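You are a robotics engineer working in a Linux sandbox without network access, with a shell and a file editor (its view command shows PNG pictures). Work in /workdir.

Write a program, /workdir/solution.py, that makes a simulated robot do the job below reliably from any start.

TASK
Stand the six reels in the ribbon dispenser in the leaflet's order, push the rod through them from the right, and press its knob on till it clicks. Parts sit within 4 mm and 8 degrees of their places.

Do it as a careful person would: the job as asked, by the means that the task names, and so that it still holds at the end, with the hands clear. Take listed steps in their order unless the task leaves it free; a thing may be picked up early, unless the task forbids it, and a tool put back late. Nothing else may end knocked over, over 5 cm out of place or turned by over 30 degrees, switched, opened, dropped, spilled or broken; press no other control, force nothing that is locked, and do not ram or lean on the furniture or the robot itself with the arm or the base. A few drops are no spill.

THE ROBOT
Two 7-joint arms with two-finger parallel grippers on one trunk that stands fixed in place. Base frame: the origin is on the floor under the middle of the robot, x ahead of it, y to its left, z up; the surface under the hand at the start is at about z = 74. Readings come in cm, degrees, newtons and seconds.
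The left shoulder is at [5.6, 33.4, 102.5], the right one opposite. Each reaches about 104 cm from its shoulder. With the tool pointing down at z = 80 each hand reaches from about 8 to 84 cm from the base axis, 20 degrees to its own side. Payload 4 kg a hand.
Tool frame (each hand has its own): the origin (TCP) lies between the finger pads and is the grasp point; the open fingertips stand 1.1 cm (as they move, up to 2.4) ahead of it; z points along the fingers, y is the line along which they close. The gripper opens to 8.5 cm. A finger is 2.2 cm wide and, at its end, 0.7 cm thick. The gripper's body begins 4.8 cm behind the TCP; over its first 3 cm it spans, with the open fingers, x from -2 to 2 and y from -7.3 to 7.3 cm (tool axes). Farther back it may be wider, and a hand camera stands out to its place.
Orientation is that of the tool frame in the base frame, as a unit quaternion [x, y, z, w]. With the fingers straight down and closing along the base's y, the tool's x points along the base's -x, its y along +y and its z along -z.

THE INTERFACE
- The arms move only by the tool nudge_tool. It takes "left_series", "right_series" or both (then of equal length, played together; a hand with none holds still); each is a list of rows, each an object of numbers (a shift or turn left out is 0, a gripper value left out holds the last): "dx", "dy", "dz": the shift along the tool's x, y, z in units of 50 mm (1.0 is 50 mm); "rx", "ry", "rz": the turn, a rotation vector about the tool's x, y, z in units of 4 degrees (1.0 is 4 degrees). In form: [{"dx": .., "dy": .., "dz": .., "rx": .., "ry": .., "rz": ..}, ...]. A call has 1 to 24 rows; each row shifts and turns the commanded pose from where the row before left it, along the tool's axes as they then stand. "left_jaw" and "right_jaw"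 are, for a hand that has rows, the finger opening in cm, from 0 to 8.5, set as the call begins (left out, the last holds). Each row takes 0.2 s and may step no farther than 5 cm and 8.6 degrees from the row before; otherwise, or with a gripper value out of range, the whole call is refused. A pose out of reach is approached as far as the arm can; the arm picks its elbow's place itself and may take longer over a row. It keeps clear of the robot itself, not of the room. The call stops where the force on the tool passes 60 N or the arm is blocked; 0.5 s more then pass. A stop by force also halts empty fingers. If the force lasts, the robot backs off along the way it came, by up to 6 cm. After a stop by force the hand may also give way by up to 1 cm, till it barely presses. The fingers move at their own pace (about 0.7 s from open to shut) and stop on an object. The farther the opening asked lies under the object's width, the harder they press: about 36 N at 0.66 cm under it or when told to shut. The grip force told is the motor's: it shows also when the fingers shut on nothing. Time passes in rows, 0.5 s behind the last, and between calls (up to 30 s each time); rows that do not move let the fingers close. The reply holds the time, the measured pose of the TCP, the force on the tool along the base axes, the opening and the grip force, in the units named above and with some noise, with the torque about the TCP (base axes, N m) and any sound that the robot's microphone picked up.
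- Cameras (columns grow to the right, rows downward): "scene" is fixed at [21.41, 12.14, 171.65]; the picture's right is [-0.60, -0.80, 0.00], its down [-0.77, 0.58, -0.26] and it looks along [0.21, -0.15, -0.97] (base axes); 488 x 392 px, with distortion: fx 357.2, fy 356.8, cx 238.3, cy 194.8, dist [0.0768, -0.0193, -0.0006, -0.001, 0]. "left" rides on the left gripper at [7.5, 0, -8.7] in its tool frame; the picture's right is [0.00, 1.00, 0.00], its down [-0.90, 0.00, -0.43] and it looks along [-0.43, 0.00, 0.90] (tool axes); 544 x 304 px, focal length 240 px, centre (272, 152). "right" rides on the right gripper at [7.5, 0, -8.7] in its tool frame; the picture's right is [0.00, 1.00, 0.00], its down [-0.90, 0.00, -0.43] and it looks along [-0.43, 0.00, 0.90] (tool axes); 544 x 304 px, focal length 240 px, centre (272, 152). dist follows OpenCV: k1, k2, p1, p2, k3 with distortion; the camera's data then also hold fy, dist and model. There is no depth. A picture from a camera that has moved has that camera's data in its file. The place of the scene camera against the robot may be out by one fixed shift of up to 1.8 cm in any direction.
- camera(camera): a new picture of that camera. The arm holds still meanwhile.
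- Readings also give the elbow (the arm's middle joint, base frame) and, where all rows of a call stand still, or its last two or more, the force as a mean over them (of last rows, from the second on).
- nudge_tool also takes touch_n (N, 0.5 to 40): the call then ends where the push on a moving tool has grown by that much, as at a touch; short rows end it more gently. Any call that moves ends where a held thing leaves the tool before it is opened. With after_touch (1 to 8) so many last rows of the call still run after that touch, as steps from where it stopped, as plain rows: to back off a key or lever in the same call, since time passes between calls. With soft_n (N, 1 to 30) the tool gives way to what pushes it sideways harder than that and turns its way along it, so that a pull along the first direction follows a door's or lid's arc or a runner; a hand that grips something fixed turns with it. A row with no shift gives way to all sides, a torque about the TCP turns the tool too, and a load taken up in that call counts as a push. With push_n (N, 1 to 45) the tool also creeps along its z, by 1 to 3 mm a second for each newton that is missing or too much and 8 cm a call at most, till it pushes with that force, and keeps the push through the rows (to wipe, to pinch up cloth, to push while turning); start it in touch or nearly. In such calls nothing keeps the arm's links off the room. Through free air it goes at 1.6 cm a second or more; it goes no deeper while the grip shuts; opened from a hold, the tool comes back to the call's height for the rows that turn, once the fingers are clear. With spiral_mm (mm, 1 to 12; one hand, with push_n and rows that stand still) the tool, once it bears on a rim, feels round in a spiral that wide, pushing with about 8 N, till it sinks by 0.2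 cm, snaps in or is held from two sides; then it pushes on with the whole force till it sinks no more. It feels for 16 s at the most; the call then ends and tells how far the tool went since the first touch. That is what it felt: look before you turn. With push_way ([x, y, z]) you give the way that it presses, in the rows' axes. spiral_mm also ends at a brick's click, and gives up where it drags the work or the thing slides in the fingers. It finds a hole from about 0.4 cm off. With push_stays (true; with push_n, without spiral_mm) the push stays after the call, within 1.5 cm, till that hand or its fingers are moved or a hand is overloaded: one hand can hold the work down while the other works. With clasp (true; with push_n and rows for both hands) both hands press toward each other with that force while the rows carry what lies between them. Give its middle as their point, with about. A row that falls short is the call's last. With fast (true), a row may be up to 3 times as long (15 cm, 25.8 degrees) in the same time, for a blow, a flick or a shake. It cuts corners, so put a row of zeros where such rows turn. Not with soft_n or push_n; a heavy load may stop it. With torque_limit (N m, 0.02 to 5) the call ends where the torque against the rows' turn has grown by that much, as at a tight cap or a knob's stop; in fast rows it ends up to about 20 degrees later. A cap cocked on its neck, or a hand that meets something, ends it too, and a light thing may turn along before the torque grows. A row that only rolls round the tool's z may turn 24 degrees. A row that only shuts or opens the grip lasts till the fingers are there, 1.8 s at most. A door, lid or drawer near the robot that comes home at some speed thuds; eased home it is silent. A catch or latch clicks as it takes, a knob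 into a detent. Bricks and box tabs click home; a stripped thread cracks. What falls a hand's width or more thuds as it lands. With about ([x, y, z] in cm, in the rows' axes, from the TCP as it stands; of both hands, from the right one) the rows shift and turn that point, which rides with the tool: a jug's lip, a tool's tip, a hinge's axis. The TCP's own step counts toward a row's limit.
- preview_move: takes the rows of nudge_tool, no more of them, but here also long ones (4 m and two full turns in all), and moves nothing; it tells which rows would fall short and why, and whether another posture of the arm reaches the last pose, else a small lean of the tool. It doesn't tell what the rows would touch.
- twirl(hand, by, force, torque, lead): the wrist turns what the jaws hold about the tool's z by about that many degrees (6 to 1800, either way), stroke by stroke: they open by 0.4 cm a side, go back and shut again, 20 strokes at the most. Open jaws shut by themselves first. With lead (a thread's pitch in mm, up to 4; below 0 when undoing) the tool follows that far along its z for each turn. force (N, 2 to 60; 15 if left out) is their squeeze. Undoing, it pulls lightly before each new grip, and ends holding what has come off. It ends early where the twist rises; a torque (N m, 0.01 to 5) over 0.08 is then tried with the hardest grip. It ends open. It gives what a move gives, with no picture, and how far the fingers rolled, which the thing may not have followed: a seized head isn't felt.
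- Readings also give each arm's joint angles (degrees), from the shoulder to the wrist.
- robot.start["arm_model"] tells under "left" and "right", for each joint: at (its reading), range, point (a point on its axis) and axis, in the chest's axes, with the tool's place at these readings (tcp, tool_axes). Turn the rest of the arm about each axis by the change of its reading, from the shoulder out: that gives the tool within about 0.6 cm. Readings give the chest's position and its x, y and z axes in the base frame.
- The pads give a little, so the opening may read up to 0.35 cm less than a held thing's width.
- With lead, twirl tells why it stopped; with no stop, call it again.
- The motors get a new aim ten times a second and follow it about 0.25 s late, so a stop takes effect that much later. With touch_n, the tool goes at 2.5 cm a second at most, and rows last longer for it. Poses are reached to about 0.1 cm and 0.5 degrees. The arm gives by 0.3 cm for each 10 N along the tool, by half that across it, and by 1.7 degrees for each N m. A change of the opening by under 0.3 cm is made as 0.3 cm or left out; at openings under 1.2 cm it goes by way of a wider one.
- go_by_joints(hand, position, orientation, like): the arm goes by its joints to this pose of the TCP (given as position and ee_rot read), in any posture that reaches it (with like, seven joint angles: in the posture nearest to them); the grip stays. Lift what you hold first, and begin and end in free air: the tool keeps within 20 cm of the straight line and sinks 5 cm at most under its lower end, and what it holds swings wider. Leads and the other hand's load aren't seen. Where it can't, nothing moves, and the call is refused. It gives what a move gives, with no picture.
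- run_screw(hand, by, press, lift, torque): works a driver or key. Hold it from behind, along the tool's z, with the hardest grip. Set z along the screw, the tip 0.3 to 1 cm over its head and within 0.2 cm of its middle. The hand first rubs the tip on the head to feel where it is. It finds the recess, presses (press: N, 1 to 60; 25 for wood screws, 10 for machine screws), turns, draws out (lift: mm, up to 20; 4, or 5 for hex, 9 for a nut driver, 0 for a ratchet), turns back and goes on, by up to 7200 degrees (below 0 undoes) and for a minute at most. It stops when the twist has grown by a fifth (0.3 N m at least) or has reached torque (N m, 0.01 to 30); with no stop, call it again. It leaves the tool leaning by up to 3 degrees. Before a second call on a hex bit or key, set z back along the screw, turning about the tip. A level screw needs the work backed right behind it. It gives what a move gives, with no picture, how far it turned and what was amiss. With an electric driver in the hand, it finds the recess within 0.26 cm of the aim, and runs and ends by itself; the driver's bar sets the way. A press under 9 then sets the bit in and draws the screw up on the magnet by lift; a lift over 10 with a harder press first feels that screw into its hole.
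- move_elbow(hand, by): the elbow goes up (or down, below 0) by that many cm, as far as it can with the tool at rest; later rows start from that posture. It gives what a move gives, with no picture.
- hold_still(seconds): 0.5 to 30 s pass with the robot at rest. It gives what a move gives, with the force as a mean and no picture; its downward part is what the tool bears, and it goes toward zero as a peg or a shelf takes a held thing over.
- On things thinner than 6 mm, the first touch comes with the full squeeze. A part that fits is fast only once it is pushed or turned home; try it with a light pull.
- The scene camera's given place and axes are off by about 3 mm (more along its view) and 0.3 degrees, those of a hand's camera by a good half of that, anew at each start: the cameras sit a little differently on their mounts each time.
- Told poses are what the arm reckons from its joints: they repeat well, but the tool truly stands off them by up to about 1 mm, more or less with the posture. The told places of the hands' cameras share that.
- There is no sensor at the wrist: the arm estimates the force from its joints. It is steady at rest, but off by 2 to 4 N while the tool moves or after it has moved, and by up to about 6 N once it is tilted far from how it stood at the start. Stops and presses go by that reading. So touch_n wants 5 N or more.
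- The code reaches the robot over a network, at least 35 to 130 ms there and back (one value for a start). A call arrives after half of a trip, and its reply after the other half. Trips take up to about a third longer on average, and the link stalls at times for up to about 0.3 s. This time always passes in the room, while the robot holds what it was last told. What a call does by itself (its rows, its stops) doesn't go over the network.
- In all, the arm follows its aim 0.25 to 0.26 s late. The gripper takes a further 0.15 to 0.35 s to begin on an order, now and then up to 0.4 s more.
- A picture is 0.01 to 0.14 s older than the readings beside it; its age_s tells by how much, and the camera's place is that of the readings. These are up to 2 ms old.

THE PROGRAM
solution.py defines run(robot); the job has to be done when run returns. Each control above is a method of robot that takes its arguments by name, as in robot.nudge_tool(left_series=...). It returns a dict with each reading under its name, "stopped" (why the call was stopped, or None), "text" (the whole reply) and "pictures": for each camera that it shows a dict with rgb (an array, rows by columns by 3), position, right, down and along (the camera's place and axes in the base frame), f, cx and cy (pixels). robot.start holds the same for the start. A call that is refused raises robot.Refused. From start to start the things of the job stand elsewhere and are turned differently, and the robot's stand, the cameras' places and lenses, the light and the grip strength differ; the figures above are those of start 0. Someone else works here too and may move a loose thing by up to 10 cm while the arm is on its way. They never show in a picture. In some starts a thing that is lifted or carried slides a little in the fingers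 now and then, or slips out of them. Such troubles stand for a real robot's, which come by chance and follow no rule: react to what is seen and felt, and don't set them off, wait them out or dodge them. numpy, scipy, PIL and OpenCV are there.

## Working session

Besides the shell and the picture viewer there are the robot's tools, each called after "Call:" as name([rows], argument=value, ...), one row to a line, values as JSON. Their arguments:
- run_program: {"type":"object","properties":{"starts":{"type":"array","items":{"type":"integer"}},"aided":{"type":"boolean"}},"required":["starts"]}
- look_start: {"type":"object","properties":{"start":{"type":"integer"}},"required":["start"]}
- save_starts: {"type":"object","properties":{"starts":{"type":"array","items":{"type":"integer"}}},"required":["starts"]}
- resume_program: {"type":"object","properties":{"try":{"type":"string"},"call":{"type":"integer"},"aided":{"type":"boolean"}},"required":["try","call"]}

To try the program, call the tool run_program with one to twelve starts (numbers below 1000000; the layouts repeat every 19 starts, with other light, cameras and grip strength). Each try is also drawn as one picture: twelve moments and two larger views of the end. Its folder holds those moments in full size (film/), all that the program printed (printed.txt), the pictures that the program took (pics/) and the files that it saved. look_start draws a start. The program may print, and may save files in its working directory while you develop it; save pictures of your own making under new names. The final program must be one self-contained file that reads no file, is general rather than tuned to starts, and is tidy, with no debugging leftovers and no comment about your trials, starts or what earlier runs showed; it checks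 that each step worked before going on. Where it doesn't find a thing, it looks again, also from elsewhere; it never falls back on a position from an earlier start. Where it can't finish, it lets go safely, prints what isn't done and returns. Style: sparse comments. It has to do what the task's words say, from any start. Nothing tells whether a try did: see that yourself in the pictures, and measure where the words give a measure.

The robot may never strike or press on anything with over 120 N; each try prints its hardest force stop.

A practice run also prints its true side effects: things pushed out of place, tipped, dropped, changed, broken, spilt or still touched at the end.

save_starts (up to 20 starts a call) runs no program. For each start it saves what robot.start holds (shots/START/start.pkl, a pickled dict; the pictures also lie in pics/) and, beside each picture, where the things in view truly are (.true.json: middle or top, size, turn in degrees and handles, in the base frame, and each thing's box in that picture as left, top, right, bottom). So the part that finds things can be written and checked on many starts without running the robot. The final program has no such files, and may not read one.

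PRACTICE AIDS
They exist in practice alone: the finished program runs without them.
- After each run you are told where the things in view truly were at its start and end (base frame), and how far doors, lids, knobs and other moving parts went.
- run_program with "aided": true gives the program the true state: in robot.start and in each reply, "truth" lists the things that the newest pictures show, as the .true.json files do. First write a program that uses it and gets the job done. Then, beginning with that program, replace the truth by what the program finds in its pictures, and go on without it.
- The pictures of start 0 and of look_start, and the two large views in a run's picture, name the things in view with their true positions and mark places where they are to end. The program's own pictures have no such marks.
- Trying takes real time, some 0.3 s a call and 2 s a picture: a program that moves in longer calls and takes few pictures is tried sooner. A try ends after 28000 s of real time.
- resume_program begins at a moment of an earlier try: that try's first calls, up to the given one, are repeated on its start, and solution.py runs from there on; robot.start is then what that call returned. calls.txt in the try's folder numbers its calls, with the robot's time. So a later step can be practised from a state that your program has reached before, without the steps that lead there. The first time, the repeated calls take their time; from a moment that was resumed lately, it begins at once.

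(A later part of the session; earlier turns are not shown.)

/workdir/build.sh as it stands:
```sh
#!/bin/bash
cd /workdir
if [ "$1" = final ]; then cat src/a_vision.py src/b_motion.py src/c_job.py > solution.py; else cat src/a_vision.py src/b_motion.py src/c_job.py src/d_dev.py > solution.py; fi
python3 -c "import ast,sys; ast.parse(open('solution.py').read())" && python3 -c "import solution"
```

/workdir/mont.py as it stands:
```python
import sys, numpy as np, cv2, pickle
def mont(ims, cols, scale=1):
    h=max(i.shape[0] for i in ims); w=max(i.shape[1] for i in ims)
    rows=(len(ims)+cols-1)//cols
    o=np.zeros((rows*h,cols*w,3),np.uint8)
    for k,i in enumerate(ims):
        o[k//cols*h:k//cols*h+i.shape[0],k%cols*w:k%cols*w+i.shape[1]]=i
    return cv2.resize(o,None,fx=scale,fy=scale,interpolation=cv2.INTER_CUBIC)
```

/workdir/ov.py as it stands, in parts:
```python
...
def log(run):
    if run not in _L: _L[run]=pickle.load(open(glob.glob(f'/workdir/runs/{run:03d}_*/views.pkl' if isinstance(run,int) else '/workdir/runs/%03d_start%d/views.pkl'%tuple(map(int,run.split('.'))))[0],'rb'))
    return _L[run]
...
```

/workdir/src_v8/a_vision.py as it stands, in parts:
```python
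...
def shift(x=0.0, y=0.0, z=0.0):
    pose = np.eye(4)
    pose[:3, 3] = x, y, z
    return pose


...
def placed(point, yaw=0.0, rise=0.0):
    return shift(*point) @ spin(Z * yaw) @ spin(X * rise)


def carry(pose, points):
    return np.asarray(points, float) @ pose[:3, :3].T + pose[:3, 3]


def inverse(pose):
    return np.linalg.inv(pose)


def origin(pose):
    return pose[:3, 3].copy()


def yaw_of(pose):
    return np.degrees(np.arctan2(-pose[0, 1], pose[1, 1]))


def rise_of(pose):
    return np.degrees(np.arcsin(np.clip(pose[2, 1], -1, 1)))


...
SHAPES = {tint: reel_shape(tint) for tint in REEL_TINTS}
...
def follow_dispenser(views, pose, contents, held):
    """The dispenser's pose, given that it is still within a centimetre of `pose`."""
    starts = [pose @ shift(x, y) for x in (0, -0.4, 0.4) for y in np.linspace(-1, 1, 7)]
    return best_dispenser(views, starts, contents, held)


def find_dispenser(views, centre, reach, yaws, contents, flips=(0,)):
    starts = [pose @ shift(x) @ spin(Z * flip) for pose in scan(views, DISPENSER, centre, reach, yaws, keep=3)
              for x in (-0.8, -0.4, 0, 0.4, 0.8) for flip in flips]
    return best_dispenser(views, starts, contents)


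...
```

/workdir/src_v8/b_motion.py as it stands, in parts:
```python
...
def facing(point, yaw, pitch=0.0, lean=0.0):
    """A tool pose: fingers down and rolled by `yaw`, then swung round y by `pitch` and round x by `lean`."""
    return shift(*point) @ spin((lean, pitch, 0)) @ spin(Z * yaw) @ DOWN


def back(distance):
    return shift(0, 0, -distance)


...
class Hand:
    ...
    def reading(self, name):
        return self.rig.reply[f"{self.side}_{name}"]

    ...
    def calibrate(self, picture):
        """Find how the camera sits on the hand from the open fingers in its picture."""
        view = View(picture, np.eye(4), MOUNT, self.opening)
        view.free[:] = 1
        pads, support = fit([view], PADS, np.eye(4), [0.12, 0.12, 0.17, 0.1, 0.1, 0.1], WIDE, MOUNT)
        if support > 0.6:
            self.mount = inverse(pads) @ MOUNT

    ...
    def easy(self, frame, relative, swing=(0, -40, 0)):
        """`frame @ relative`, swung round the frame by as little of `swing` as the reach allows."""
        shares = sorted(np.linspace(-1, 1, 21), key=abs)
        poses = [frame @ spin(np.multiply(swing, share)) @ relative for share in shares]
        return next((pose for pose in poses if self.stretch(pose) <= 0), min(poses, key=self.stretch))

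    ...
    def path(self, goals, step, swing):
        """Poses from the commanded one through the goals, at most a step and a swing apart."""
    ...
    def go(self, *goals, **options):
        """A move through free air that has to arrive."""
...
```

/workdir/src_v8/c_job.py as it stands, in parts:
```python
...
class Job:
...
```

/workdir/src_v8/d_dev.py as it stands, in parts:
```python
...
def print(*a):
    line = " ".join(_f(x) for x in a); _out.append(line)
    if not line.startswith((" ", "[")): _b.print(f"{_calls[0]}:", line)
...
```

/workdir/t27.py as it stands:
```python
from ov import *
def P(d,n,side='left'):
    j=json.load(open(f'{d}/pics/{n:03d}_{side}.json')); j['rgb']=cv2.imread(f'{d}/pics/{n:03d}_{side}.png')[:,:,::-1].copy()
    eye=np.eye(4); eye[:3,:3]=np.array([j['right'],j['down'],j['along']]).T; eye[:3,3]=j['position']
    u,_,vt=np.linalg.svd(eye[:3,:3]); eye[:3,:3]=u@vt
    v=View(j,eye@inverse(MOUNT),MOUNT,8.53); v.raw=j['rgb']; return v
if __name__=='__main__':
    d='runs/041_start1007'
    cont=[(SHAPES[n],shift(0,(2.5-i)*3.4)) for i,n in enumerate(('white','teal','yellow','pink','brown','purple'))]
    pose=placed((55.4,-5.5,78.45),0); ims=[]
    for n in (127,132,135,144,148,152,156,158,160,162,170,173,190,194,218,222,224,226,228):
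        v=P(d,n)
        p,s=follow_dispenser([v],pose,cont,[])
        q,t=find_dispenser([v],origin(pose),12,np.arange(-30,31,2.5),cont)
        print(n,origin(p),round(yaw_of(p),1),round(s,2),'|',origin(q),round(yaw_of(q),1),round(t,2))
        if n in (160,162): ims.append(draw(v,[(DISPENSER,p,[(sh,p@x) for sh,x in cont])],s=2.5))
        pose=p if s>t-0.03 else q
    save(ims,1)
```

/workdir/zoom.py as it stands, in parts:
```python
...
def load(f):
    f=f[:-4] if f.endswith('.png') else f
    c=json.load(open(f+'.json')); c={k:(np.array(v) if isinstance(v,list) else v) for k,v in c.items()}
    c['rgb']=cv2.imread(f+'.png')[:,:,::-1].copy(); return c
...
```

View /workdir/pics/m2.png

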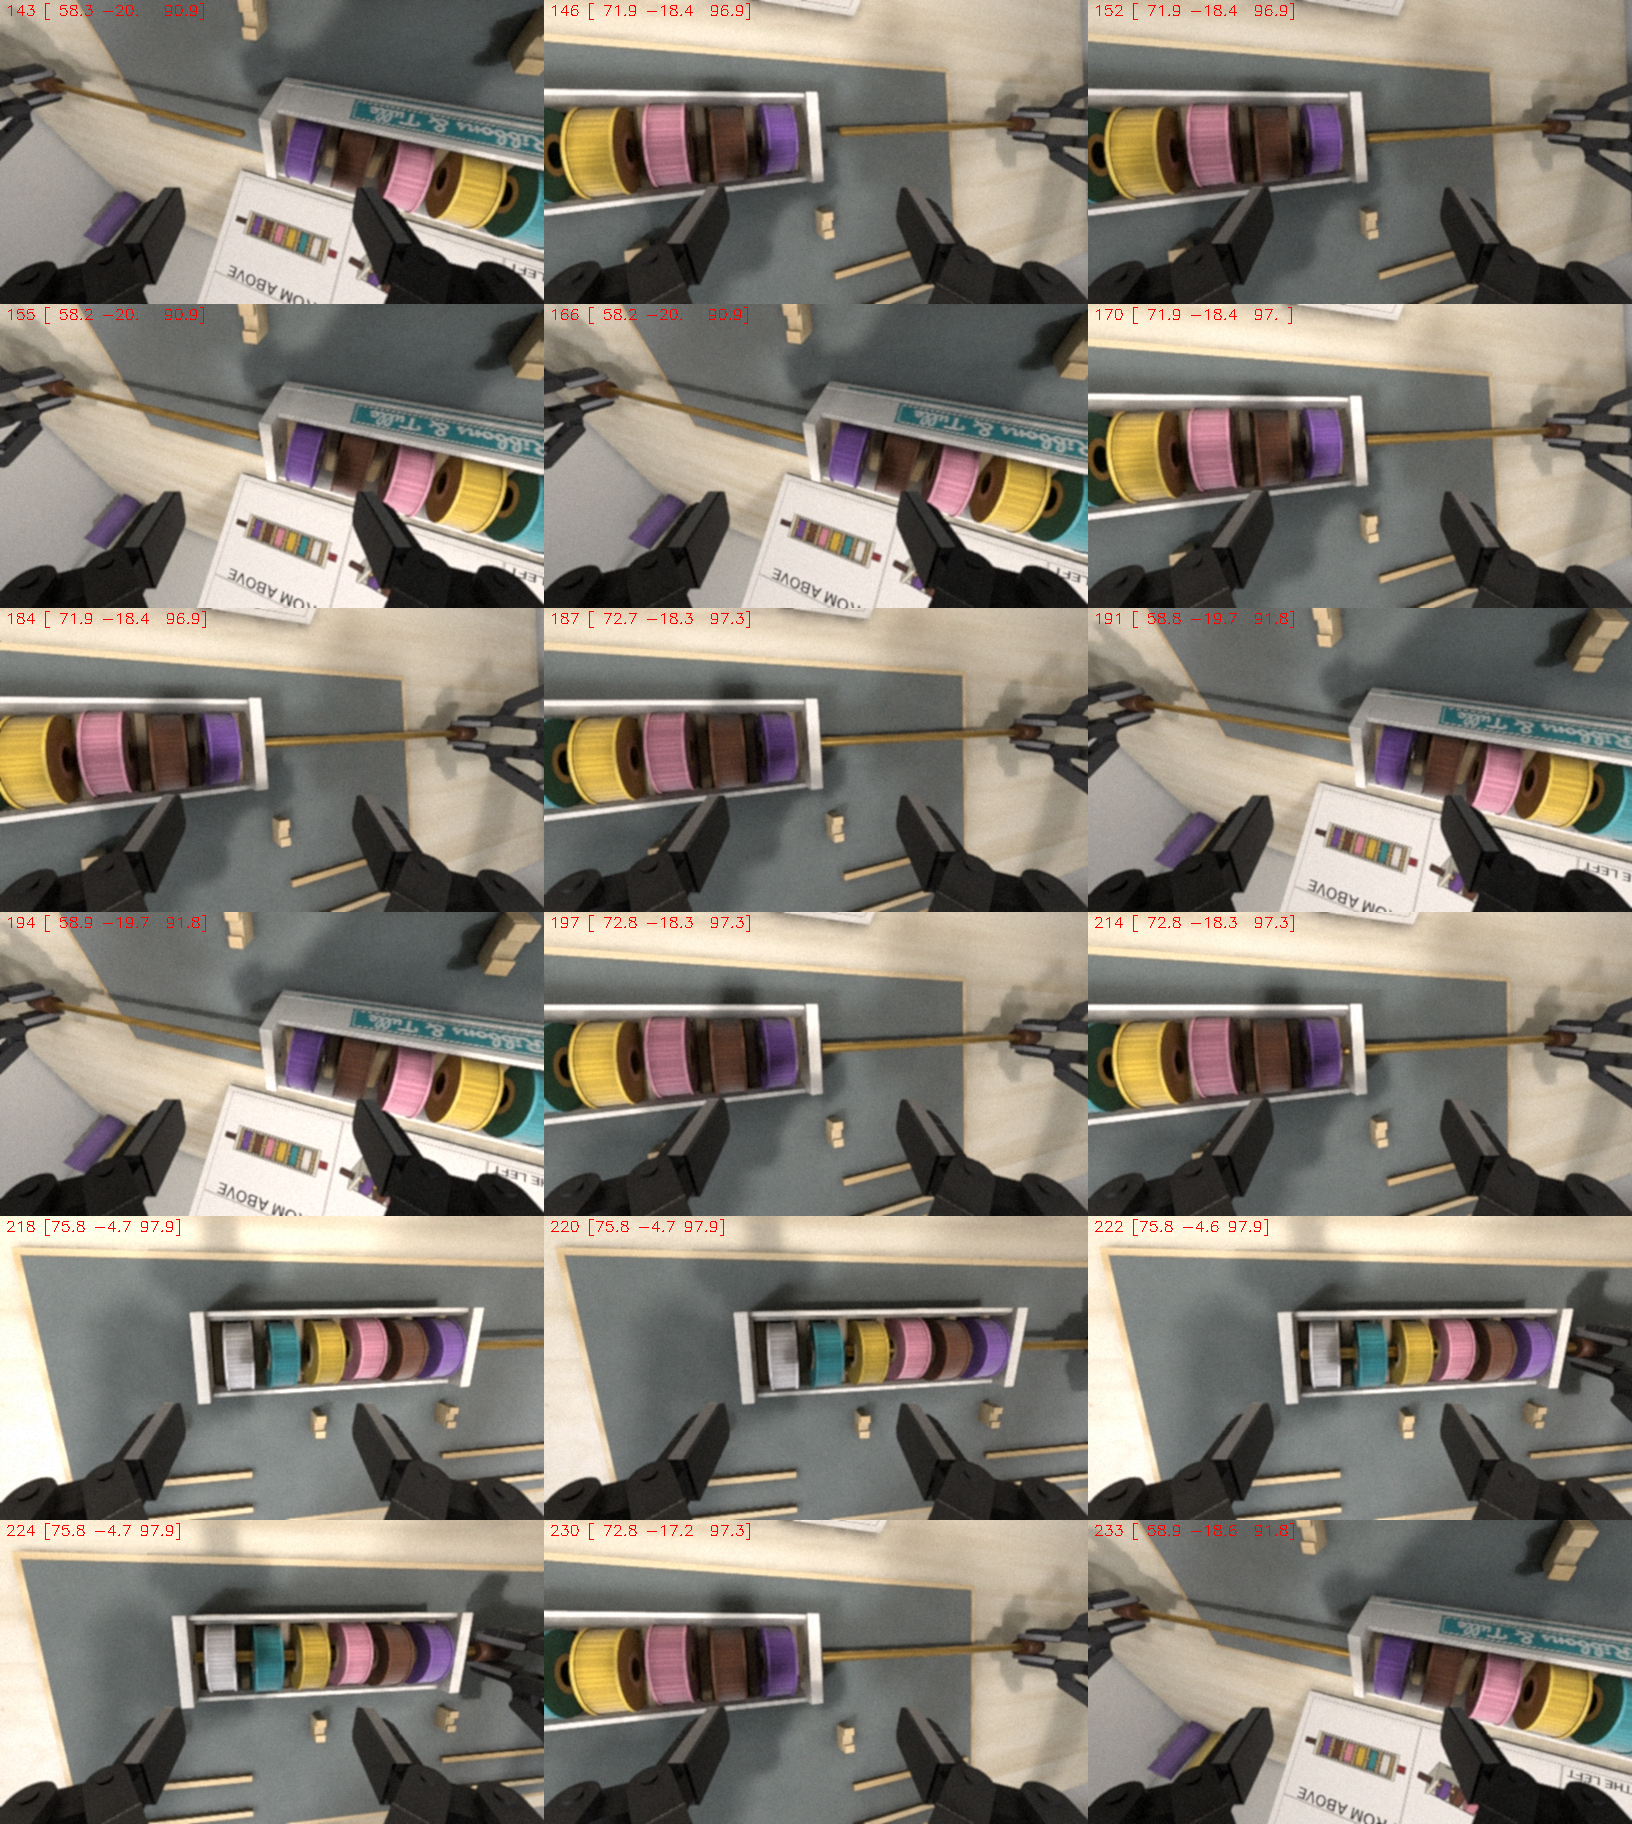

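```bash
cd /workdir && ./build.sh && cat ov.py && cat > t30.py <<'E'
from t27 import *
d='runs/042_start1014'
cont=[(SHAPES[n],shift(0,(2.5-i)*3.4)) for i,n in enumerate(('white','teal','yellow','pink','brown','purple'))]
v=P(d,137)
pose,s=find_dispenser([v],(71,-8,78.45),12,np.arange(-30,31,2.5),cont)
for n in (137,143,146,152,155,166,170,184,187,191,194,197,214,218,220,222,224,230,233,246,249,262,265,268,270,272,276,280,294,298,302,305,307,309,312):
    v=P(d,n)
    p,s=follow_dispenser([v],pose,cont,[])
    q,t=find_dispenser([v],origin(pose),12,np.arange(-30,31,2.5),cont)
    print(n,origin(p),round(yaw_of(p),1),round(s,2),'|',origin(q),round(yaw_of(q),1),round(t,2))
    pose=p if s>t-0.03 else q
E
python3 t30.py
```

```text
import sys,pickle,glob,time,json
import numpy as np, cv2
from mont import mont
_src=''.join(open(f'/workdir/src/{n}.py').read() for n in ('a_vision','b_motion','c_job'))
exec(compile(_src,'sol','exec'),globals())
np.set_printoptions(suppress=True,precision=2,linewidth=200)
_L={}
def log(run):
    if run not in _L: _L[run]=pickle.load(open(glob.glob(f'/workdir/runs/{run:03d}_*/views.pkl' if isinstance(run,int) else '/workdir/runs/%03d_start%d/views.pkl'%tuple(map(int,run.split('.'))))[0],'rb'))
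    return _L[run]
def V(run,n,bal=True):
    e=log(run)[n]; p=dict(e['pic']); p['rgb']=cv2.imdecode(p['rgb'],1)
    v=View(p,e['tool'],e['mount'],e['opening']); v.e=e; v.raw=p['rgb']
    if bal and e['board'] is not None: v.balance(e['board'],e['mat'])
    return v
def true(v,key):
    for n,t in v.e['truth'].items():
        if key in n and 'leaflet' not in n and not (key=='rod' and 'knob' in n) and not (key=='dispenser' and 'rod' in n): return t
COL=dict(teal=(200,200,0),purple=(255,0,130),pink=(200,150,255),red=(0,0,255),brown=(30,70,140),yellow=(0,255,255),brass=(0,140,0),white=(255,255,255))
def paint(v,tints=('white','brass','teal','purple','pink','red','brown','yellow')):
    o=np.zeros(v.rgb.shape)
    for t in tints:
        m=v.map(t)[...,None]; o=o*(1-m)+m*np.array(COL[t])
    return o.astype(np.uint8)
def draw(v,items=(),s=2,mask=False,base=None,label=None):
    im=v.raw[:,:,::-1].copy() if base is None else base.copy()
    if mask: im[v.free==0,2]=np.minimum(im[v.free==0,2],200)+50
    im=cv2.resize(im,None,fx=s,fy=s,interpolation=cv2.INTER_CUBIC)
    for sh,pose,*bl in items:
        for part in sh.parts:
            for q in seen_outline(v,sh,part,pose,*bl)[1]: cv2.circle(im,tuple(((q+.5)*s*16).astype(int)),12,(0,255,0),-1,cv2.LINE_AA,4)
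    if label is not None: cv2.putText(im,str(label),(5,15),0,.5,(0,255,255))
    return im
def save(ims,cols=2,name='m1',scale=1): cv2.imwrite(f'/workdir/pics/{name}.png',mont(ims,cols,scale))
if __name__=='__main__':
    r=sys.argv[1]; r=r if '.' in r else int(r); ns=[int(a) for a in sys.argv[2:] if a!='p']
    if 'p' in sys.argv: save(sum(([draw(V(r,n),s=1.5,label=n),draw(V(r,n),s=1.5,base=paint(V(r,n)))] for n in ns),[]))
    else: save([draw(V(r,n),s=1,label=n) for n in ns],3)
137 [ 72.36 -14.43  78.45] 0.9 0.84 | [ 72.36 -14.43  78.45] 0.9 0.84
143 [ 72.65 -14.51  78.45] 0.8 0.84 | [ 72.64 -14.51  78.45] 0.8 0.84
146 [ 72.52 -14.12  78.45] 0.9 0.9 | [ 72.52 -14.12  78.45] 1.0 0.9
152 [ 72.52 -14.12  78.45] 1.0 0.91 | [ 72.52 -14.12  78.45] 0.9 0.9
155 [ 72.64 -14.52  78.45] 0.8 0.85 | [ 72.64 -14.52  78.45] 0.8 0.84
166 [ 72.64 -14.52  78.45] 0.8 0.84 | [ 72.65 -14.52  78.45] 0.8 0.84
170 [ 72.56 -14.11  78.45] 0.9 0.9 | [ 72.56 -14.11  78.45] 0.9 0.89
184 [ 72.58 -13.1   78.45] 1.3 0.89 | [ 72.58 -13.1   78.45] 1.4 0.89
187 [ 72.55 -13.12  78.45] 1.3 0.9 | [ 72.55 -13.12  78.45] 1.3 0.9
191 [ 72.61 -13.49  78.45] 1.2 0.78 | [ 72.61 -13.49  78.45] 1.2 0.8
194 [ 72.6  -13.51  78.45] 1.2 0.8 | [ 72.55 -13.49  78.45] 1.4 0.81
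197 [ 72.54 -13.11  78.45] 1.3 0.87 | [ 72.54 -13.11  78.45] 1.3 0.89
214 [ 72.54 -13.11  78.45] 1.4 0.91 | [ 72.54 -13.11  78.45] 1.3 0.91
218 [ 72.59 -13.12  78.45] 1.2 0.91 | [ 72.59 -13.12  78.45] 1.2 0.91
220 [ 72.59 -13.12  78.45] 1.2 0.91 | [ 72.59 -13.12  78.45] 1.2 0.9
222 [ 72.55 -13.11  78.45] 1.0 0.89 | [ 72.35 -13.45  78.45] -0.1 0.48
224 [ 72.56 -11.95  78.45] 1.0 0.87 | [ 72.56 -11.95  78.45] 0.9 0.87
230 [ 72.49 -11.96  78.45] 0.9 0.9 | [ 72.49 -11.95  78.45] 0.9 0.91
233 [ 72.54 -12.32  78.45] 0.8 0.82 | [ 72.55 -12.32  78.45] 0.7 0.83
246 [ 72.55 -12.35  78.45] 0.8 0.83 | [ 72.55 -12.34  78.45] 0.8 0.84
249 [ 72.51 -11.94  78.45] 0.8 0.88 | [ 72.51 -11.94  78.45] 0.8 0.88
262 [ 72.51 -11.94  78.45] 0.8 0.88 | [ 72.51 -11.94  78.45] 0.8 0.88
265 [ 72.52 -11.92  78.45] 0.8 0.93 | [ 72.52 -11.92  78.45] 0.8 0.91
268 [ 72.52 -11.93  78.45] 0.8 0.91 | [ 72.52 -11.93  78.45] 0.8 0.91
270 [ 72.52 -11.93  78.45] 0.8 0.9 | [ 72.52 -11.93  78.45] 0.8 0.88
272 [ 72.43 -11.01  78.45] 0.8 0.91 | [ 72.06 -11.01  78.45] 0.7 0.67
276 [ 72.41 -11.    78.45] 0.9 0.9 | [ 72.41 -11.    78.45] 0.9 0.9
280 [ 72.44 -11.38  78.45] 0.8 0.82 | [ 72.44 -11.38  78.45] 0.8 0.82
294 [ 72.47 -11.4   78.45] 0.8 0.81 | [ 72.47 -11.4   78.45] 0.7 0.79
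298 [ 72.39 -11.02  78.45] 0.9 0.89 | [ 72.39 -11.02  78.45] 0.8 0.89
302 [ 72.39 -11.02  78.45] 0.9 0.9 | [ 72.39 -11.02  78.45] 0.9 0.9
305 [ 72.44 -11.01  78.45] 0.8 0.9 | [ 72.44 -11.01  78.45] 0.8 0.9
307 [ 72.39 -11.    78.45] 0.6 0.89 | [ 72.39 -11.    78.45] 0.6 0.89
309 [ 72.33 -10.89  78.45] 0.3 0.64 | [ 72.49 -11.78  78.45] -0.5 0.5
312 [ 72.34 -10.93  78.45] 0.3 0.62 | [ 72.32 -10.2   78.45] 0.4 0.58
```

Call:
run_program(starts=[1014], aided=true)

```text
start 1014: the program ran to its end; ended at 366 s after 206 calls; force stops 0; side effects: none; picture: runs/043_start1014/film.png
truly, at the start (base frame, cm): ribbon dispenser middle [75.5, -11.7, 77.3], turned -99.0 degrees; white tulle reel middle [56.6, -37.2, 77.3], turned 1.0 degrees; teal tulle reel middle [56.2, 7.6, 77.3], turned 1.0 degrees; yellow satin reel middle [56.7, -42.4, 77.3], turned 1.0 degrees; pink lace reel middle [56.3, -2.8, 77.3], turned 1.0 degrees; brown velvet reel middle [56.6, -32.0, 77.3], turned 1.0 degrees; purple satin reel middle [56.3, 2.4, 77.3], turned 1.0 degrees; dispenser rod middle [64.3, -21.7, 76.6], turned -179.0 degrees; rod knob middle [64.0, 2.7, 76.2], turned 160.0 degrees; reel project board middle [65.8, -17.3, 75.3], turned -89.0 degrees
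truly, at the end (base frame, cm): ribbon dispenser middle [72.4, -14.1, 77.3], turned -90.0 degrees; white tulle reel middle [72.3, -5.6, 78.4], turned -180.0 degrees; teal tulle reel middle [72.3, -9.1, 78.4], turned -180.0 degrees; yellow satin reel middle [72.5, -12.4, 78.5], turned 0.0 degrees; pink lace reel middle [72.6, -15.9, 78.5], turned 0.0 degrees; brown velvet reel middle [72.6, -19.3, 78.5], turned 0.0 degrees; purple satin reel middle [72.4, -22.7, 78.5], turned -180.0 degrees; dispenser rod middle [72.4, -15.2, 78.4], turned 180.0 degrees; rod knob middle [72.4, -1.2, 78.4], turned 180.0 degrees
19: Setback: the right hand can't reach [ 72. -14.  79.].
205: Done.
GOOD knob-rod 14.0 cpu 26 views 46 END snapped
```

```bash
cd /workdir && sed -n 1,45p runs/043_start1014/log.txt | cut -c1-260; echo ...; sed -n '/bring_rod/,$p' runs/043_start1014/log.txt | cut -c1-260; head -40 runs/042_start1014/calls.txt | tr '\n' ';'
```

```text
[0] settle
[1] settle
   find_board (v0, v1) ([ 65.91 -17.49  74.58] yaw 0.5 rise -0.0, 0.86) TRUE [65.8, -17.3, 75.3] -89.0 0
   find_board (v2) ([ 65.86 -17.37  74.62] yaw 0.4 rise 0.0, 0.70) TRUE [65.8, -17.3, 75.3] -89.0 0
[5] read_leaflet
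   read_order v3 (white, teal, yellow, pink, brown, purple)
   read_order v4 (white, teal, yellow, pink, brown, purple)
[9] search_dispenser right
   find_dispenser (v5) ([ 75.51 -11.8   78.52] yaw -8.6 rise -0.0, 0.92) TRUE [75.5, -11.7, 77.3] -99.0 0
   spot v5 white [ 56.7  -37.22  77.32] yaw -0.5 rise -0.0 TRUE [56.6, -37.2, 77.3] 1.0 90
   spot v5 brown [ 56.59 -32.09  77.32] yaw -0.2 rise 0.0 TRUE [56.6, -32.0, 77.3] 1.0 90
   spot v5 pink [56.38 -2.77 77.32] yaw 2.0 rise -0.0 TRUE [56.3, -2.8, 77.3] 1.0 90
   spot v5 purple [56.32  2.38 77.32] yaw 0.4 rise -0.0 TRUE [56.3, 2.4, 77.3] 1.0 90
   spot v5 teal [56.28  7.48 77.32] yaw 2.0 rise 0.0 TRUE [56.2, 7.6, 77.3] 1.0 90
   spot v5 yellow [ 56.72 -42.48  77.32] yaw 0.1 rise 0.0 TRUE [56.7, -42.4, 77.3] 1.0 90
   spot v5 knob [64.15  2.92 75.72] yaw 70.1 rise 90.0 TRUE [64.0, 2.7, 76.2] 160.0 93
   spot v5 rod [64.53 -8.18 75.58] yaw 0.4 rise 0.0 TRUE [64.3, -21.7, 76.6] -179.0 90
[11] straighten
   follow_dispenser (v6) ([ 75.5  -11.77  78.52] yaw -8.6 rise -0.0, 0.84) TRUE [75.5, -11.7, 77.3] -99.0 0
[13] take right dispenser
   set_jaw 6.00 6.80 19.20
Setback: the right hand can't reach [ 72. -14.  79.].
[19] put_back left
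[20] put_back right
      !23 ["stopped in row 4 (right hand): the force on the tool changed by as much as was asked; the commanded pose now lies on the row's line, as far along as the tool got"] [4.9, 7.8, -8.8, 103.3, 1.6, 69.1, 75.5] [7.8, 68.5, -7.7, 38.8, -10.4, 67.2, 74.7]
   set_jaw 8.50 8.51 0.10
[26] search_dispenser right
   find_dispenser (v7) ([ 75.65 -11.    78.52] yaw -10.2 rise 0.0, 0.94) TRUE [75.6, -11.0, 77.3] -100.0 0
   spot v7 white [ 56.67 -37.21  77.32] yaw 0.5 rise -0.0 TRUE [56.6, -37.2, 77.3] 1.0 90
   spot v7 brown [ 56.59 -32.08  77.32] yaw 0.2 rise 0.0 TRUE [56.6, -32.0, 77.3] 1.0 90
   spot v7 pink [56.38 -2.76 77.32] yaw 1.2 rise -0.0 TRUE [56.3, -2.8, 77.3] 1.0 90
   spot v7 purple [56.29  2.41 77.32] yaw -1.3 rise -0.0 TRUE [56.3, 2.4, 77.3] 1.0 90
   spot v7 teal [56.25  7.52 77.32] yaw -0.9 rise 0.0 TRUE [56.2, 7.6, 77.3] 1.0 90
   spot v7 yellow [ 56.69 -42.46  77.32] yaw -0.7 rise 0.0 TRUE [56.7, -42.4, 77.3] 1.0 90
   spot v7 knob [64.12  2.95 75.72] yaw 73.7 rise 90.0 TRUE [64.0, 2.7, 76.2] 160.0 93
   spot v7 rod [64.39 -8.03 75.88] yaw 0.6 rise 0.2 TRUE [64.3, -21.7, 76.6] -179.0 90
[28] straighten
   follow_dispenser (v8) ([ 75.68 -10.95  78.52] yaw -10.3 rise 0.0, 0.87) TRUE [75.6, -11.0, 77.3] -100.0 0
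[30] take right dispenser
   set_jaw 6.00 6.80 18.80
   set_jaw 8.50 8.51 0.00
   follow_dispenser (v9) ([ 72.41 -14.3   78.52] yaw 0.2 rise 0.0, 0.87) TRUE [72.4, -14.3, 77.3] -90.0 0
[39] stand_reel 0
   spot v10 white [ 56.66 -37.26  77.32] yaw 0.2 rise 0.0 TRUE [56.6, -37.2, 77.3] 1.0 90
[41] take right white
...
[117] bring_rod
   spot v28 rod [64.48 -8.06 75.68] yaw 0.7 rise 0.0 TRUE [64.3, -21.7, 76.6] -179.0 90
[122] take right rod
   set_jaw 0.96 1.76 17.40
   follow_dispenser (v30) ([ 72.47 -14.36  78.52] yaw 0.3 rise -0.0, 0.85) TRUE [72.4, -14.3, 77.3] -90.0 0
[131] thread_rod
   follow_dispenser (v31, v32) ([ 72.44 -14.3   78.52] yaw 0.3 rise -0.0, 0.81) TRUE [72.4, -14.3, 77.3] -90.0 0
   find_dispenser (v31, v32) ([ 72.44 -14.3   78.52] yaw 0.3 rise -0.0, 0.81) TRUE [72.4, -14.3, 77.3] -90.0 0
   measure_rod 0.08 [ -0.03 -14.32   0.07] yaw 0.2 rise 0.6
   follow_dispenser (v33, v34) ([ 72.43 -14.3   78.52] yaw 0.3 rise -0.0, 0.81) TRUE [72.4, -14.3, 77.3] -90.0 0
   find_dispenser (v33, v34) ([ 72.43 -14.3   78.52] yaw 0.3 rise -0.0, 0.81) TRUE [72.4, -14.3, 77.3] -90.0 0
   measure_rod 0.14 [ -0.06 -12.68  -0.12] yaw 0.2 rise -0.3
   slide right -10.70 -10.67 (0.70, -1.50, 0.70)
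   follow_dispenser (v35) ([ 72.62 -14.36  78.52] yaw 0.3 rise -0.0, 0.76) TRUE [72.4, -14.3, 77.3] -90.0 0
   find_dispenser (v35) ([ 72.62 -14.36  78.52] yaw 0.3 rise 0.0, 0.76) TRUE [72.4, -14.3, 77.3] -90.0 0
   feed_rod -10.70 True -10.61
   slide right -4 -3.98 (1.00, -0.60, -1.50)
   follow_dispenser (v36) ([ 72.44 -14.32  78.52] yaw 0.4 rise -0.0, 0.78) TRUE [72.4, -14.3, 77.3] -90.0 0
   find_dispenser (v36) ([ 72.44 -14.32  78.52] yaw 0.4 rise -0.0, 0.78) TRUE [72.4, -14.3, 77.3] -90.0 0
   feed_rod -4 True -4.02
   slide right 3 2.93 (0.10, -2.10, -0.50)
   follow_dispenser (v37) ([ 72.44 -14.33  78.52] yaw 0.4 rise -0.0, 0.78) TRUE [72.4, -14.3, 77.3] -90.0 0
   find_dispenser (v37) ([ 72.44 -14.33  78.52] yaw 0.4 rise -0.0, 0.78) TRUE [72.4, -14.3, 77.3] -90.0 0
   feed_rod 3 True 2.94
   slide right 10.20 10.29 (0.10, -1.40, -3.00)
   follow_dispenser (v38) ([ 72.38 -14.32  78.52] yaw 0.3 rise -0.0, 0.78) TRUE [72.3, -14.3, 77.4] -90.0 0
   find_dispenser (v38) ([ 72.38 -14.32  78.52] yaw 0.3 rise -0.0, 0.79) TRUE [72.3, -14.3, 77.4] -90.0 0
   feed_rod 10.20 True 10.28
   slide right 11.90 11.87 (-0.70, -1.30, -2.40)
   follow_dispenser (v39) ([ 72.36 -14.3   78.52] yaw 0.4 rise -0.0, 0.70) TRUE [72.3, -14.3, 77.4] -90.0 0
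   find_dispenser (v39) ([ 72.47 -14.58  78.52] yaw 0.4 rise -0.0, 0.53) TRUE [72.3, -14.3, 77.4] -90.0 0
   feed_rod 11.90 True 11.84
   slide right 12.85 12.71 (0.60, -4.10, -1.20)
[169] press_knob
[169] take_knob
   spot v40 knob [64.01  2.95 75.72] yaw -5.8 rise 90.0 TRUE [64.0, 2.7, 76.2] 160.0 93
[175] take left knob
   set_jaw 1.20 1.95 18.60
   knob_in_hand [-0.45  0.    2.02]
   knob_in_hand [-0.4  -0.    1.97]
   tip_aside 0.09
   slide left 13.08 13.15 (-0.70, 0.80, 1.00)
      !192 ['heard: snap'] [39.0, 69.3, 32.1, 36.9, -25.0, 67.9, -112.3] [4.0, 56.8, 16.2, 64.6, -34.2, 57.2, -67.0]
[193] put_back left
   set_jaw 3.40 3.39 0.10
[196] put_back right
   set_jaw 3.40 3.44 0.10
[199] inspect
   follow_dispenser (v45) ([ 72.57 -14.22  78.52] yaw 0.2 rise -0.0, 0.78) TRUE [72.4, -14.1, 77.3] -90.0 0
   find_dispenser (v45) ([ 72.57 -14.22  78.52] yaw 0.1 rise -0.0, 0.80) TRUE [72.4, -14.1, 77.3] -90.0 0
   filled v45 white 1.00
   filled v45 teal 1.00
   filled v45 yellow 1.00
   filled v45 pink 1.00
   filled v45 brown 1.00
   filled v45 purple 1.00
   filled v45 brown 1.00
   filled v45 red 0.77
Done.
1 3.9 s go_by_joints;2 7.7 s go_by_joints;3 10.0 s nudge_tool;4 13.9 s nudge_tool;5 14.0 s camera;6 16.8 s nudge_tool;7 16.9 s camera;8 18.9 s nudge_tool;9 19.0 s camera;10 21.6 s nudge_tool;11 21.6 s camera;12 26.6 s nudge_tool;13 26.6 s camera;14 30.9 s nudge_tool;15 33.5 s nudge_tool;16 35.4 s nudge_tool;17 37.1 s nudge_tool;18 38.4 s nudge_tool;19 39.6 s nudge_tool;20 41.1 s nudge_tool;21 45.3 s nudge_tool;22 45.3 s camera;23 48.0 s nudge_tool;24 48.1 s camera;25 49.9 s nudge_tool;26 52.4 s nudge_tool;27 53.8 s nudge_tool;28 57.0 s nudge_tool;29 57.0 s camera;30 58.3 s nudge_tool;31 61.3 s nudge_tool;32 62.8 s nudge_tool;33 64.3 s nudge_tool;34 66.1 s nudge_tool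;35 66.1 s camera;36 69.2 s nudge_tool;37 69.3 s camera;38 71.1 s nudge_tool;39 73.7 s nudge_tool;40 75.6 s nudge_tool;
```

```bash
cd /workdir && cat slides.py | head -30; cat > t31.py <<'E'
from ov import *
import os,re
for d in sorted(glob.glob('runs/0[2-4]*')):
    if not os.path.exists(d+'/views.pkl'): continue
    L=pickle.load(open(d+'/views.pkl','rb')); txt=open(d+'/log.txt').read()
    res=re.findall(r'feed_rod 11.90 (\w+)',txt); k=0
    for i,e in enumerate(L):
        if 'right' in e['held'] and e['held']['right'][0]=='rod' and e['side']=='left':
            r=inverse(e['dispenser'])@e['held']['right'][1]
            if 9.8<r[1,3]<10.6 and k<len(res):
                h=carry(r,(0,-22,0))
                print(d[5:],i,res[k],origin(r),'yaw %.2f rise %.2f'%(yaw_of(r),rise_of(r)),'near',h[::2], 'view',round(e['joints'][-1])); k+=1
E
python3 t31.py > /tmp/far.txt; wc -l /tmp/far.txt; grep False /tmp/far.txt; python3 - <<'E'
import re,numpy as np
rows=[[float(x) for x in re.findall(r'-?\d+\.\d*',l.split(' ',3)[3])] for l in open('/tmp/far.txt') if 'True' in l]
a=np.array(rows); print(len(a)); print(np.percentile(a,[1,10,50,90,99],axis=0).round(2))
E
```

```text
from ov import *
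import re
for d in sorted(sum((glob.glob(f'runs/{int(a):03d}_*') for a in sys.argv[1:]),[])):
    run='%d.%s'%(int(d[5:8]),d.split('start')[1]); out=[]; last={}
    for n,e in enumerate(log(run)):
        for side,(name,pose) in e['held'].items():
            class v: pass
            v.e=e; t=true(v,name if name!='dispenser' else 'ribbon')
            if not t or (side!=e['side'] and name!='rod'): continue
            c=carry(pose,-Y*14*(name=='rod')); err=np.array(t['centre'])-c
            if np.linalg.norm(err)>0.45 and np.linalg.norm(err-last.get(name,0))>.3: out.append(f"v{n} {name} {err} {t['yaw']} {t['tilt']}")
            last[name]=err
    print(run,'; '.join(out))
13 /tmp/far.txt
13
[[-1.400e-01  1.013e+01 -1.400e-01 -3.100e-01 -9.000e-02 -1.300e-01
  -1.600e-01]
 [-7.000e-02  1.015e+01 -1.200e-01 -2.000e-01 -9.000e-02 -9.000e-02
  -1.100e-01]
 [-1.000e-02  1.018e+01 -4.000e-02 -1.000e-02  0.000e+00  4.000e-02
  -2.000e-02]
 [ 8.000e-02  1.027e+01  8.000e-02  2.000e-01  2.200e-01  9.000e-02
   8.000e-02]
 [ 2.900e-01  1.029e+01  1.900e-01  2.300e-01  3.700e-01  2.200e-01
   1.000e-01]]
```

```bash
cd /workdir && ls runs | cut -c1-3 | uniq -c | tr '\n' ';'; ls runs/*/views.pkl | cut -c6-8 | uniq -c | tr '\n' ';'; df -h . | tail -1; cat /tmp/far.txt; sed -n '/thread_rod/,/press_knob/p' runs/031_start*/log.txt | head -30 | cut -c1-200
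```

```text
      1 002;      1 003;      1 004;      1 005;      1 007;      1 008;      1 009;      1 010;      1 011;      1 012;      1 013;      6 014;      1 015;      2 016;      8 017;     12 018;      4 019;      1 020;      1 021;      1 022;      1 023;      3 024;      3 025;      3 026;      2 027;      4 028;      3 029;     12 030;     12 031;      3 032;      2 033;      6 034;      8 035;      6 036;      4 037;      1 038;      1 039;     12 040;     12 041;     12 042;      1 043;      1 011;      1 012;      1 013;      6 014;      8 017;     12 018;      4 019;      3 024;      3 025;      3 026;      2 027;      4 028;      3 029;     12 030;     12 031;      3 032;      2 033;      6 034;      8 035;      6 036;      4 037;      1 038;      1 039;     12 040;      1 043;/dev/vda        252G  5.1G   77G   7% /
040_start62 40 True [ 0.08 10.13  0.03] yaw -0.07 rise 0.12 near [ 0.05 -0.01] view 126
040_start63 36 True [-0.15 10.18 -0.04] yaw 0.06 rise 0.00 near [-0.13 -0.04] view 133
040_start64 36 True [ 0.05 10.2  -0.13] yaw 0.13 rise -0.08 near [ 0.09 -0.1 ] view 138
040_start65 36 True [ 0.32 10.24 -0.1 ] yaw -0.22 rise 0.02 near [ 0.24 -0.11] view 133
040_start66 35 True [-0.05 10.17  0.2 ] yaw 0.17 rise 0.24 near [0.02 0.1 ] view 135
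040_start67 36 True [-0.02 10.15 -0.05] yaw -0.01 rise -0.08 near [-0.02 -0.02] view 131
040_start68 35 True [ 0.07 10.16 -0.14] yaw 0.02 rise 0.08 near [ 0.08 -0.17] view 110
040_start69 35 True [-0.02 10.15 -0.02] yaw 0.21 rise -0.02 near [ 0.07 -0.01] view 129
040_start70 38 True [-0.08 10.2   0.06] yaw -0.03 rise -0.09 near [-0.1   0.09] view 129
040_start71 35 True [-0.01 10.22  0.08] yaw 0.23 rise 0.39 near [ 0.07 -0.07] view 118
040_start72 36 True [-0.03 10.28 -0.09] yaw -0.10 rise 0.01 near [-0.07 -0.1 ] view 115
040_start73 41 True [ 0.07 10.16  0.03] yaw -0.07 rise -0.04 near [0.04 0.05] view 147
043_start1014 38 True [ 0.08 10.29 -0.04] yaw -0.32 rise -0.09 near [-0.05 -0.01] view 138
[104] thread_rod
   follow_dispenser (v28, v29) ([57.08 -9.68 78.45] yaw -1.6 rise 0.0, 0.84) TRUE [57.1, -9.7, 77.3] -91.0 0
   rod to dispenser [  0.02 -14.3   -0.16] -0.32 -0.31 0.95 change [-0.05 -0.2  -0.25]
   aimed 7 [  0.01 -12.48  -0.02] 0.04 -0.15
   follow_dispenser (v30, v31) ([57.04 -9.67 78.45] yaw -1.5 rise 0.0, 0.83) TRUE [57.1, -9.7, 77.3] -91.0 0
   rod to dispenser [ -0.01 -12.46  -0.02] 0.20 -0.12 0.95 change [-0.06  0.04 -0.01]
   aimed 7 [ -0.03 -12.49  -0.01] -0.20 -0.11
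   follow_dispenser (v32) ([57.18 -9.7  78.45] yaw -1.6 rise 0.0, 0.80) TRUE [57.1, -9.7, 77.3] -91.0 0
   find_dispenser (v32) ([57.18 -9.7  78.45] yaw -1.6 rise 0.0, 0.80) TRUE [57.1, -9.7, 77.3] -91.0 0
   fed -10.70 -10.68
   follow_dispenser (v33) ([57.06 -9.68 78.45] yaw -1.6 rise 0.0, 0.86) TRUE [57.1, -9.7, 77.3] -91.0 0
   fed -4 -3.98
   follow_dispenser (v34) ([57.06 -9.67 78.45] yaw -1.6 rise 0.0, 0.86) TRUE [57.1, -9.7, 77.3] -91.0 0
   fed 3 2.97
   follow_dispenser (v35) ([57.05 -9.68 78.45] yaw -1.6 rise 0.0, 0.85) TRUE [57.1, -9.7, 77.3] -91.0 0
   fed 10.20 10.16
   follow_dispenser (v36) ([57.06 -9.67 78.45] yaw -1.6 rise 0.0, 0.86) TRUE [57.1, -9.7, 77.3] -91.0 0
   fed 11.90 11.85
[149] press_knob
[113] thread_rod
   follow_dispenser (v29, v30) ([47.13 -2.3  78.41] yaw -2.4 rise -0.0, 0.86) TRUE [47.1, -2.3, 77.3] -93.0 0
   rod to dispenser [  0.06 -14.29   0.23] 0.15 0.26 0.97 change [ 0.05 -0.01  0.12]
   aimed 7 [ -0.02 -12.48   0.02] 0.24 -0.16
   follow_dispenser (v31, v32) ([47.1  -2.3  78.41] yaw -2.4 rise -0.0, 0.84) TRUE [47.1, -2.3, 77.3] -93.0 0
   rod to dispenser [ -0.11 -12.39  -0.15] 0.42 -0.36 0.94 change [-0.09  0.11 -0.15]
   aimed 1 [  0.02 -12.49   0.01] -0.08 0.04
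   follow_dispenser (v33, v34) ([47.12 -2.32 78.41] yaw -2.4 rise -0.0, 0.83) TRUE [47.1, -2.3, 77.3] -93.0 0
   rod to dispenser [  0.01 -12.47   0.01] -0.11 0.13 0.93 change [ 0.01 -0.01 -0.  ]
   aimed 7 [ -0.   -12.5    0.02] -0.12 -0.11
   follow_dispenser (v35) ([47.12 -2.3  78.41] yaw -2.4 rise -0.0, 0.88) TRUE [47.1, -2.3, 77.3] -93.0 0
```

```bash
cd /workdir && cat > t31.py <<'E'
from ov import *
import os,re
out=[]
for d in sorted(glob.glob('runs/0[1-4]*')):
    if not os.path.exists(d+'/views.pkl'): continue
    L=pickle.load(open(d+'/views.pkl','rb'))
    for i,e in enumerate(L[:-1]):
        try:
            if 'right' in e['held'] and e['held']['right'][0]=='rod' and e['side']=='left':
                r=inverse(e['dispenser'])@e['held']['right'][1]
                n=L[i+1]; r2=inverse(n['dispenser'])@n['held']['right'][1]
                if 9.6<r[1,3]<10.7 and 11.2<r2[1,3]<12.3:
                    sh=n['truth']['ribbon dispenser']['centre'][1]-e['truth']['ribbon dispenser']['centre'][1]
                    h=carry(r,(0,-22,0))
                    out.append((sh,r[0,3],r[2,3],yaw_of(r),rise_of(r),*h[::2],r2[0,3],r2[2,3]))
                    if sh>0.25: print(d[5:],i,np.array(out[-1]))
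        except Exception as x: pass
a=np.array(out); g=a[a[:,0]<=0.25]; print(len(a),len(g)); print(np.percentile(g,[0,5,25,50,75,95,100],axis=0))
E
python3 t31.py
```

```text
018_start20 35 [ 0.7  -0.17  0.06  0.16  0.15 -0.11 -0.   -0.11 -0.18]
031_start51 38 [ 0.7  -0.24 -0.14  0.3  -0.12 -0.13 -0.09 -0.16 -0.21]
031_start55 36 [ 0.7  -0.13  0.02  0.37  0.19  0.01 -0.05  0.05 -0.09]
031_start58 38 [ 0.7   0.02 -0.01  0.02 -0.05  0.02  0.01  0.1  -0.14]
032_start18 68 [ 0.7  -0.1   0.12 -0.07  0.46 -0.13 -0.05 -0.06 -0.28]
036_start14 54 [ 0.9  -0.08 -0.23 -0.08 -0.18 -0.11 -0.16 -0.08 -0.3 ]
96 90
[[ 0.   -0.46 -0.32 -0.45 -0.45 -0.56 -0.25 -0.48 -0.18]
 [ 0.   -0.23 -0.14 -0.26 -0.25 -0.17 -0.11 -0.18 -0.14]
 [ 0.   -0.09 -0.04 -0.09 -0.1  -0.06 -0.06 -0.07 -0.03]
 [ 0.   -0.03  0.02  0.02  0.01 -0.01 -0.   -0.01  0.02]
 [ 0.    0.04  0.09  0.15  0.12  0.05  0.09  0.04  0.08]
 [ 0.    0.19  0.19  0.27  0.36  0.11  0.19  0.17  0.19]
 [ 0.    0.33  0.23  0.38  0.42  0.33  0.29  0.26  0.24]]
```

```bash
cd /workdir && python3 - <<'E'
import glob
c=[l.split()[0] for l in open('runs/042_start1014/calls.txt') if 'camera' in l]
p=[f.split('/')[-1][:3] for f in sorted(glob.glob('runs/042_start1014/pics/*.png'))][3:]
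print(len(c),len(p)); print([(a,b) for a,b in zip(p,c) if 130<int(a)<330])
E
cat build.sh; cat src/x_rod.py | head -30
```

```text
109 109
[('137', '111'), ('143', '116'), ('146', '119'), ('152', '124'), ('155', '127'), ('166', '137'), ('170', '140'), ('184', '153'), ('187', '156'), ('191', '159'), ('194', '162'), ('197', '165'), ('214', '181'), ('218', '184'), ('220', '186'), ('222', '188'), ('224', '190'), ('230', '195'), ('233', '198'), ('246', '210'), ('249', '213'), ('262', '225'), ('265', '228'), ('268', '230'), ('270', '232'), ('272', '234'), ('276', '238'), ('280', '241'), ('294', '255'), ('298', '258'), ('302', '262'), ('305', '265'), ('307', '267'), ('309', '269'), ('312', '271'), ('315', '274'), ('317', '276'), ('319', '278'), ('323', '282'), ('327', '285')]
#!/bin/bash
cd /workdir
if [ "$1" = final ]; then cat src/a_vision.py src/b_motion.py src/c_job.py > solution.py; else cat src/a_vision.py src/b_motion.py src/c_job.py src/d_dev.py > solution.py; fi
python3 -c "import ast,sys; ast.parse(open('solution.py').read())" && python3 -c "import solution"

def dbg(name, v, items, s=2):
    im=v.rgb[:,:,::-1].clip(0,255).astype(np.uint8).copy()
    im=cv2.resize(im,None,fx=s,fy=s,interpolation=cv2.INTER_CUBIC)
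    for sh,pose,*bl in items:
        for part in sh.parts:
            for q in seen_outline(v,sh,part,pose,*bl)[1]: cv2.circle(im,tuple(((q+.5)*s*16).astype(int)),12,(0,255,0),-1,cv2.LINE_AA,4)
    cv2.imwrite(name+'.png',im)
def say(rig,h,tag=''):
    r=rig.reply
    snd=[l for l in r['text'].split('\n') if not l.startswith(('left','right','chest','time'))]
    print(tag,h.side,origin(h.pose),h.angles(h.pose),'F',h.reading('force'),'T',h.reading('ft_torque'),'open',h.opening,h.reading('grasp_force'),snd)
def tr(robot,*names):
    T={t['name']:t for t in robot.camera(camera='scene').get('truth',[])}
    for n in T:
        if any(k in n for k in names): print('   truth',n,T[n]['centre'],T[n]['yaw'],T[n]['tilt'])
    return T
def run(robot):
    np.set_printoptions(suppress=True,precision=3,linewidth=200)
    import pickle
    s0=pickle.load(open('/workdir/shots/0/start.pkl','rb'))
    for k in ('arm_model','pictures'): robot.start[k]=s0[k]
    rig=Rig(robot); L,R=rig.left,rig.right
    T=tr(robot,'dispenser')
    D=placed(np.array(T['ribbon dispenser']['centre'])+[0,0,1.2],0)
    rod=placed(np.array(T['dispenser rod']['centre'])+[0,14,0])
    SH=shaft_shape('brass')
    reels=[(reel_shape(None),D@shift(0,(2.5-k)*3.4,0)) for k in range(6)]
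    n=[0]
    def measure(D,rod,y=-12):
```

```bash
cd /workdir && cat > src/x_probe.py <<'E'

def run(robot):
    import pickle, json
    np.set_printoptions(suppress=True,precision=2,linewidth=200)
    s0=pickle.load(open('/workdir/shots/0/start.pkl','rb'))
    if 'arm_model' not in robot.start: robot.start['arm_model']=s0['arm_model']
    job=Job(robot); L,R=job.left,job.right
    j=json.load(open('/workdir/runs/042_start1014/pics/000_left.json')); j['rgb']=cv2.imread('/workdir/runs/042_start1014/pics/000_left.png')[:,:,::-1].copy()
    L.calibrate(j)
    T={t['name']:t for t in robot.camera(camera='scene')['truth']}
    for n,t in T.items(): print(n,t['centre'],t['yaw'],t['tilt'])
    d=T['ribbon dispenser']; job.dispenser=placed((*d['centre'][:2],78.5),d['yaw']+90)
    job.board=placed((65.86,-17.37,74.6),0.4)
    print(R.pose, R.reading('force'), R.reading('ft_torque'))
    out=[]
    for yaw,pitch,dist in ((0,-12,9.5),(0,-15,6),(180,-12,9.5),(180,-5,6)):
        L.go(L.easy(job.dispenser@shift(0,10.2),facing((0,0,0),yaw,pitch,0)@back(dist),(-30,-25,0)))
        p=robot.camera(camera='left')['pictures']['left']
        out.append(dict(pic=dict(rgb=cv2.imencode('.png',np.asarray(p['rgb']))[1],f=p['f'],cx=p['cx'],cy=p['cy']),tool=L.pose,mount=L.mount,opening=L.opening,board=job.board,mat=L.mat_chroma,truth=T,right=R.pose,dispenser=job.dispenser))
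    pickle.dump(out,open('views.pkl','wb'))
E
cat src/a_vision.py src/b_motion.py src/c_job.py src/x_probe.py > solution.py
```

```text
(no output)
```

Call:
resume_program(try="042_start1014", call=188, aided=true)

```text
start 1014: the program ran to its end; ended at 324 s after 11 calls; force stops 0; side effects: reel rod is still touched; picture: runs/044_start1014/film.png
truly, at the start (base frame, cm): ribbon dispenser middle [75.5, -11.7, 77.3], turned -99.0 degrees; white tulle reel middle [56.6, -37.2, 77.3], turned 1.0 degrees; teal tulle reel middle [56.2, 7.6, 77.3], turned 1.0 degrees; yellow satin reel middle [56.7, -42.4, 77.3], turned 1.0 degrees; pink lace reel middle [56.3, -2.8, 77.3], turned 1.0 degrees; brown velvet reel middle [56.6, -32.0, 77.3], turned 1.0 degrees; purple satin reel middle [56.3, 2.4, 77.3], turned 1.0 degrees; dispenser rod middle [64.3, -21.7, 76.6], turned -179.0 degrees; rod knob middle [64.0, 2.7, 76.2], turned 160.0 degrees; reel project board middle [65.8, -17.3, 75.3], turned -89.0 degrees
truly, at the end (base frame, cm): ribbon dispenser middle [72.4, -13.3, 77.4], turned -89.0 degrees; white tulle reel middle [72.3, -4.7, 78.5], turned 5.0 degrees; teal tulle reel middle [72.1, -8.2, 78.5], turned 179.0 degrees; yellow satin reel middle [72.2, -11.6, 78.5], turned 178.0 degrees; pink lace reel middle [72.5, -15.0, 78.5], turned 3.0 degrees; brown velvet reel middle [72.3, -18.4, 78.5], turned 2.0 degrees; purple satin reel middle [72.4, -21.8, 78.6], turned 5.0 degrees; dispenser rod middle [72.4, -16.8, 78.5], turned 177.0 degrees; rod knob middle [64.0, 2.7, 76.2], turned 160.0 degrees; reel project board middle [65.8, -17.3, 75.3], turned -89.0 degrees; dispenser leaflet middle [95.0, -12.0, 87.3],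 turned -89.0 degrees
ribbon dispenser [72.4, -13.3, 77.4] -89.0 0
white tulle reel [72.3, -4.7, 78.5] 5.0 90
teal tulle reel [72.1, -8.1, 78.5] 179.0 90
yellow satin reel [72.2, -11.6, 78.5] 178.0 90
pink lace reel [72.5, -14.9, 78.5] 3.0 90
brown velvet reel [72.3, -18.4, 78.5] 2.0 90
purple satin reel [72.4, -21.8, 78.6] 5.0 90
dispenser rod [72.4, -16.7, 78.5] 177.0 91
rod knob [64.0, 2.7, 76.2] 160.0 93
reel project board [65.8, -17.3, 75.3] -89.0 0
dispenser leaflet [95.0, -12.0, 87.3] -89.0 0
[[  0.08  -0.98   0.19  72.39]
 [ -0.95  -0.02   0.31 -29.6 ]
 [ -0.3   -0.21  -0.93  79.9 ]
 [  0.     0.     0.     1.  ]] [0.6, -2.1, -2.8] [0.25, 0.25, 0.05]
```

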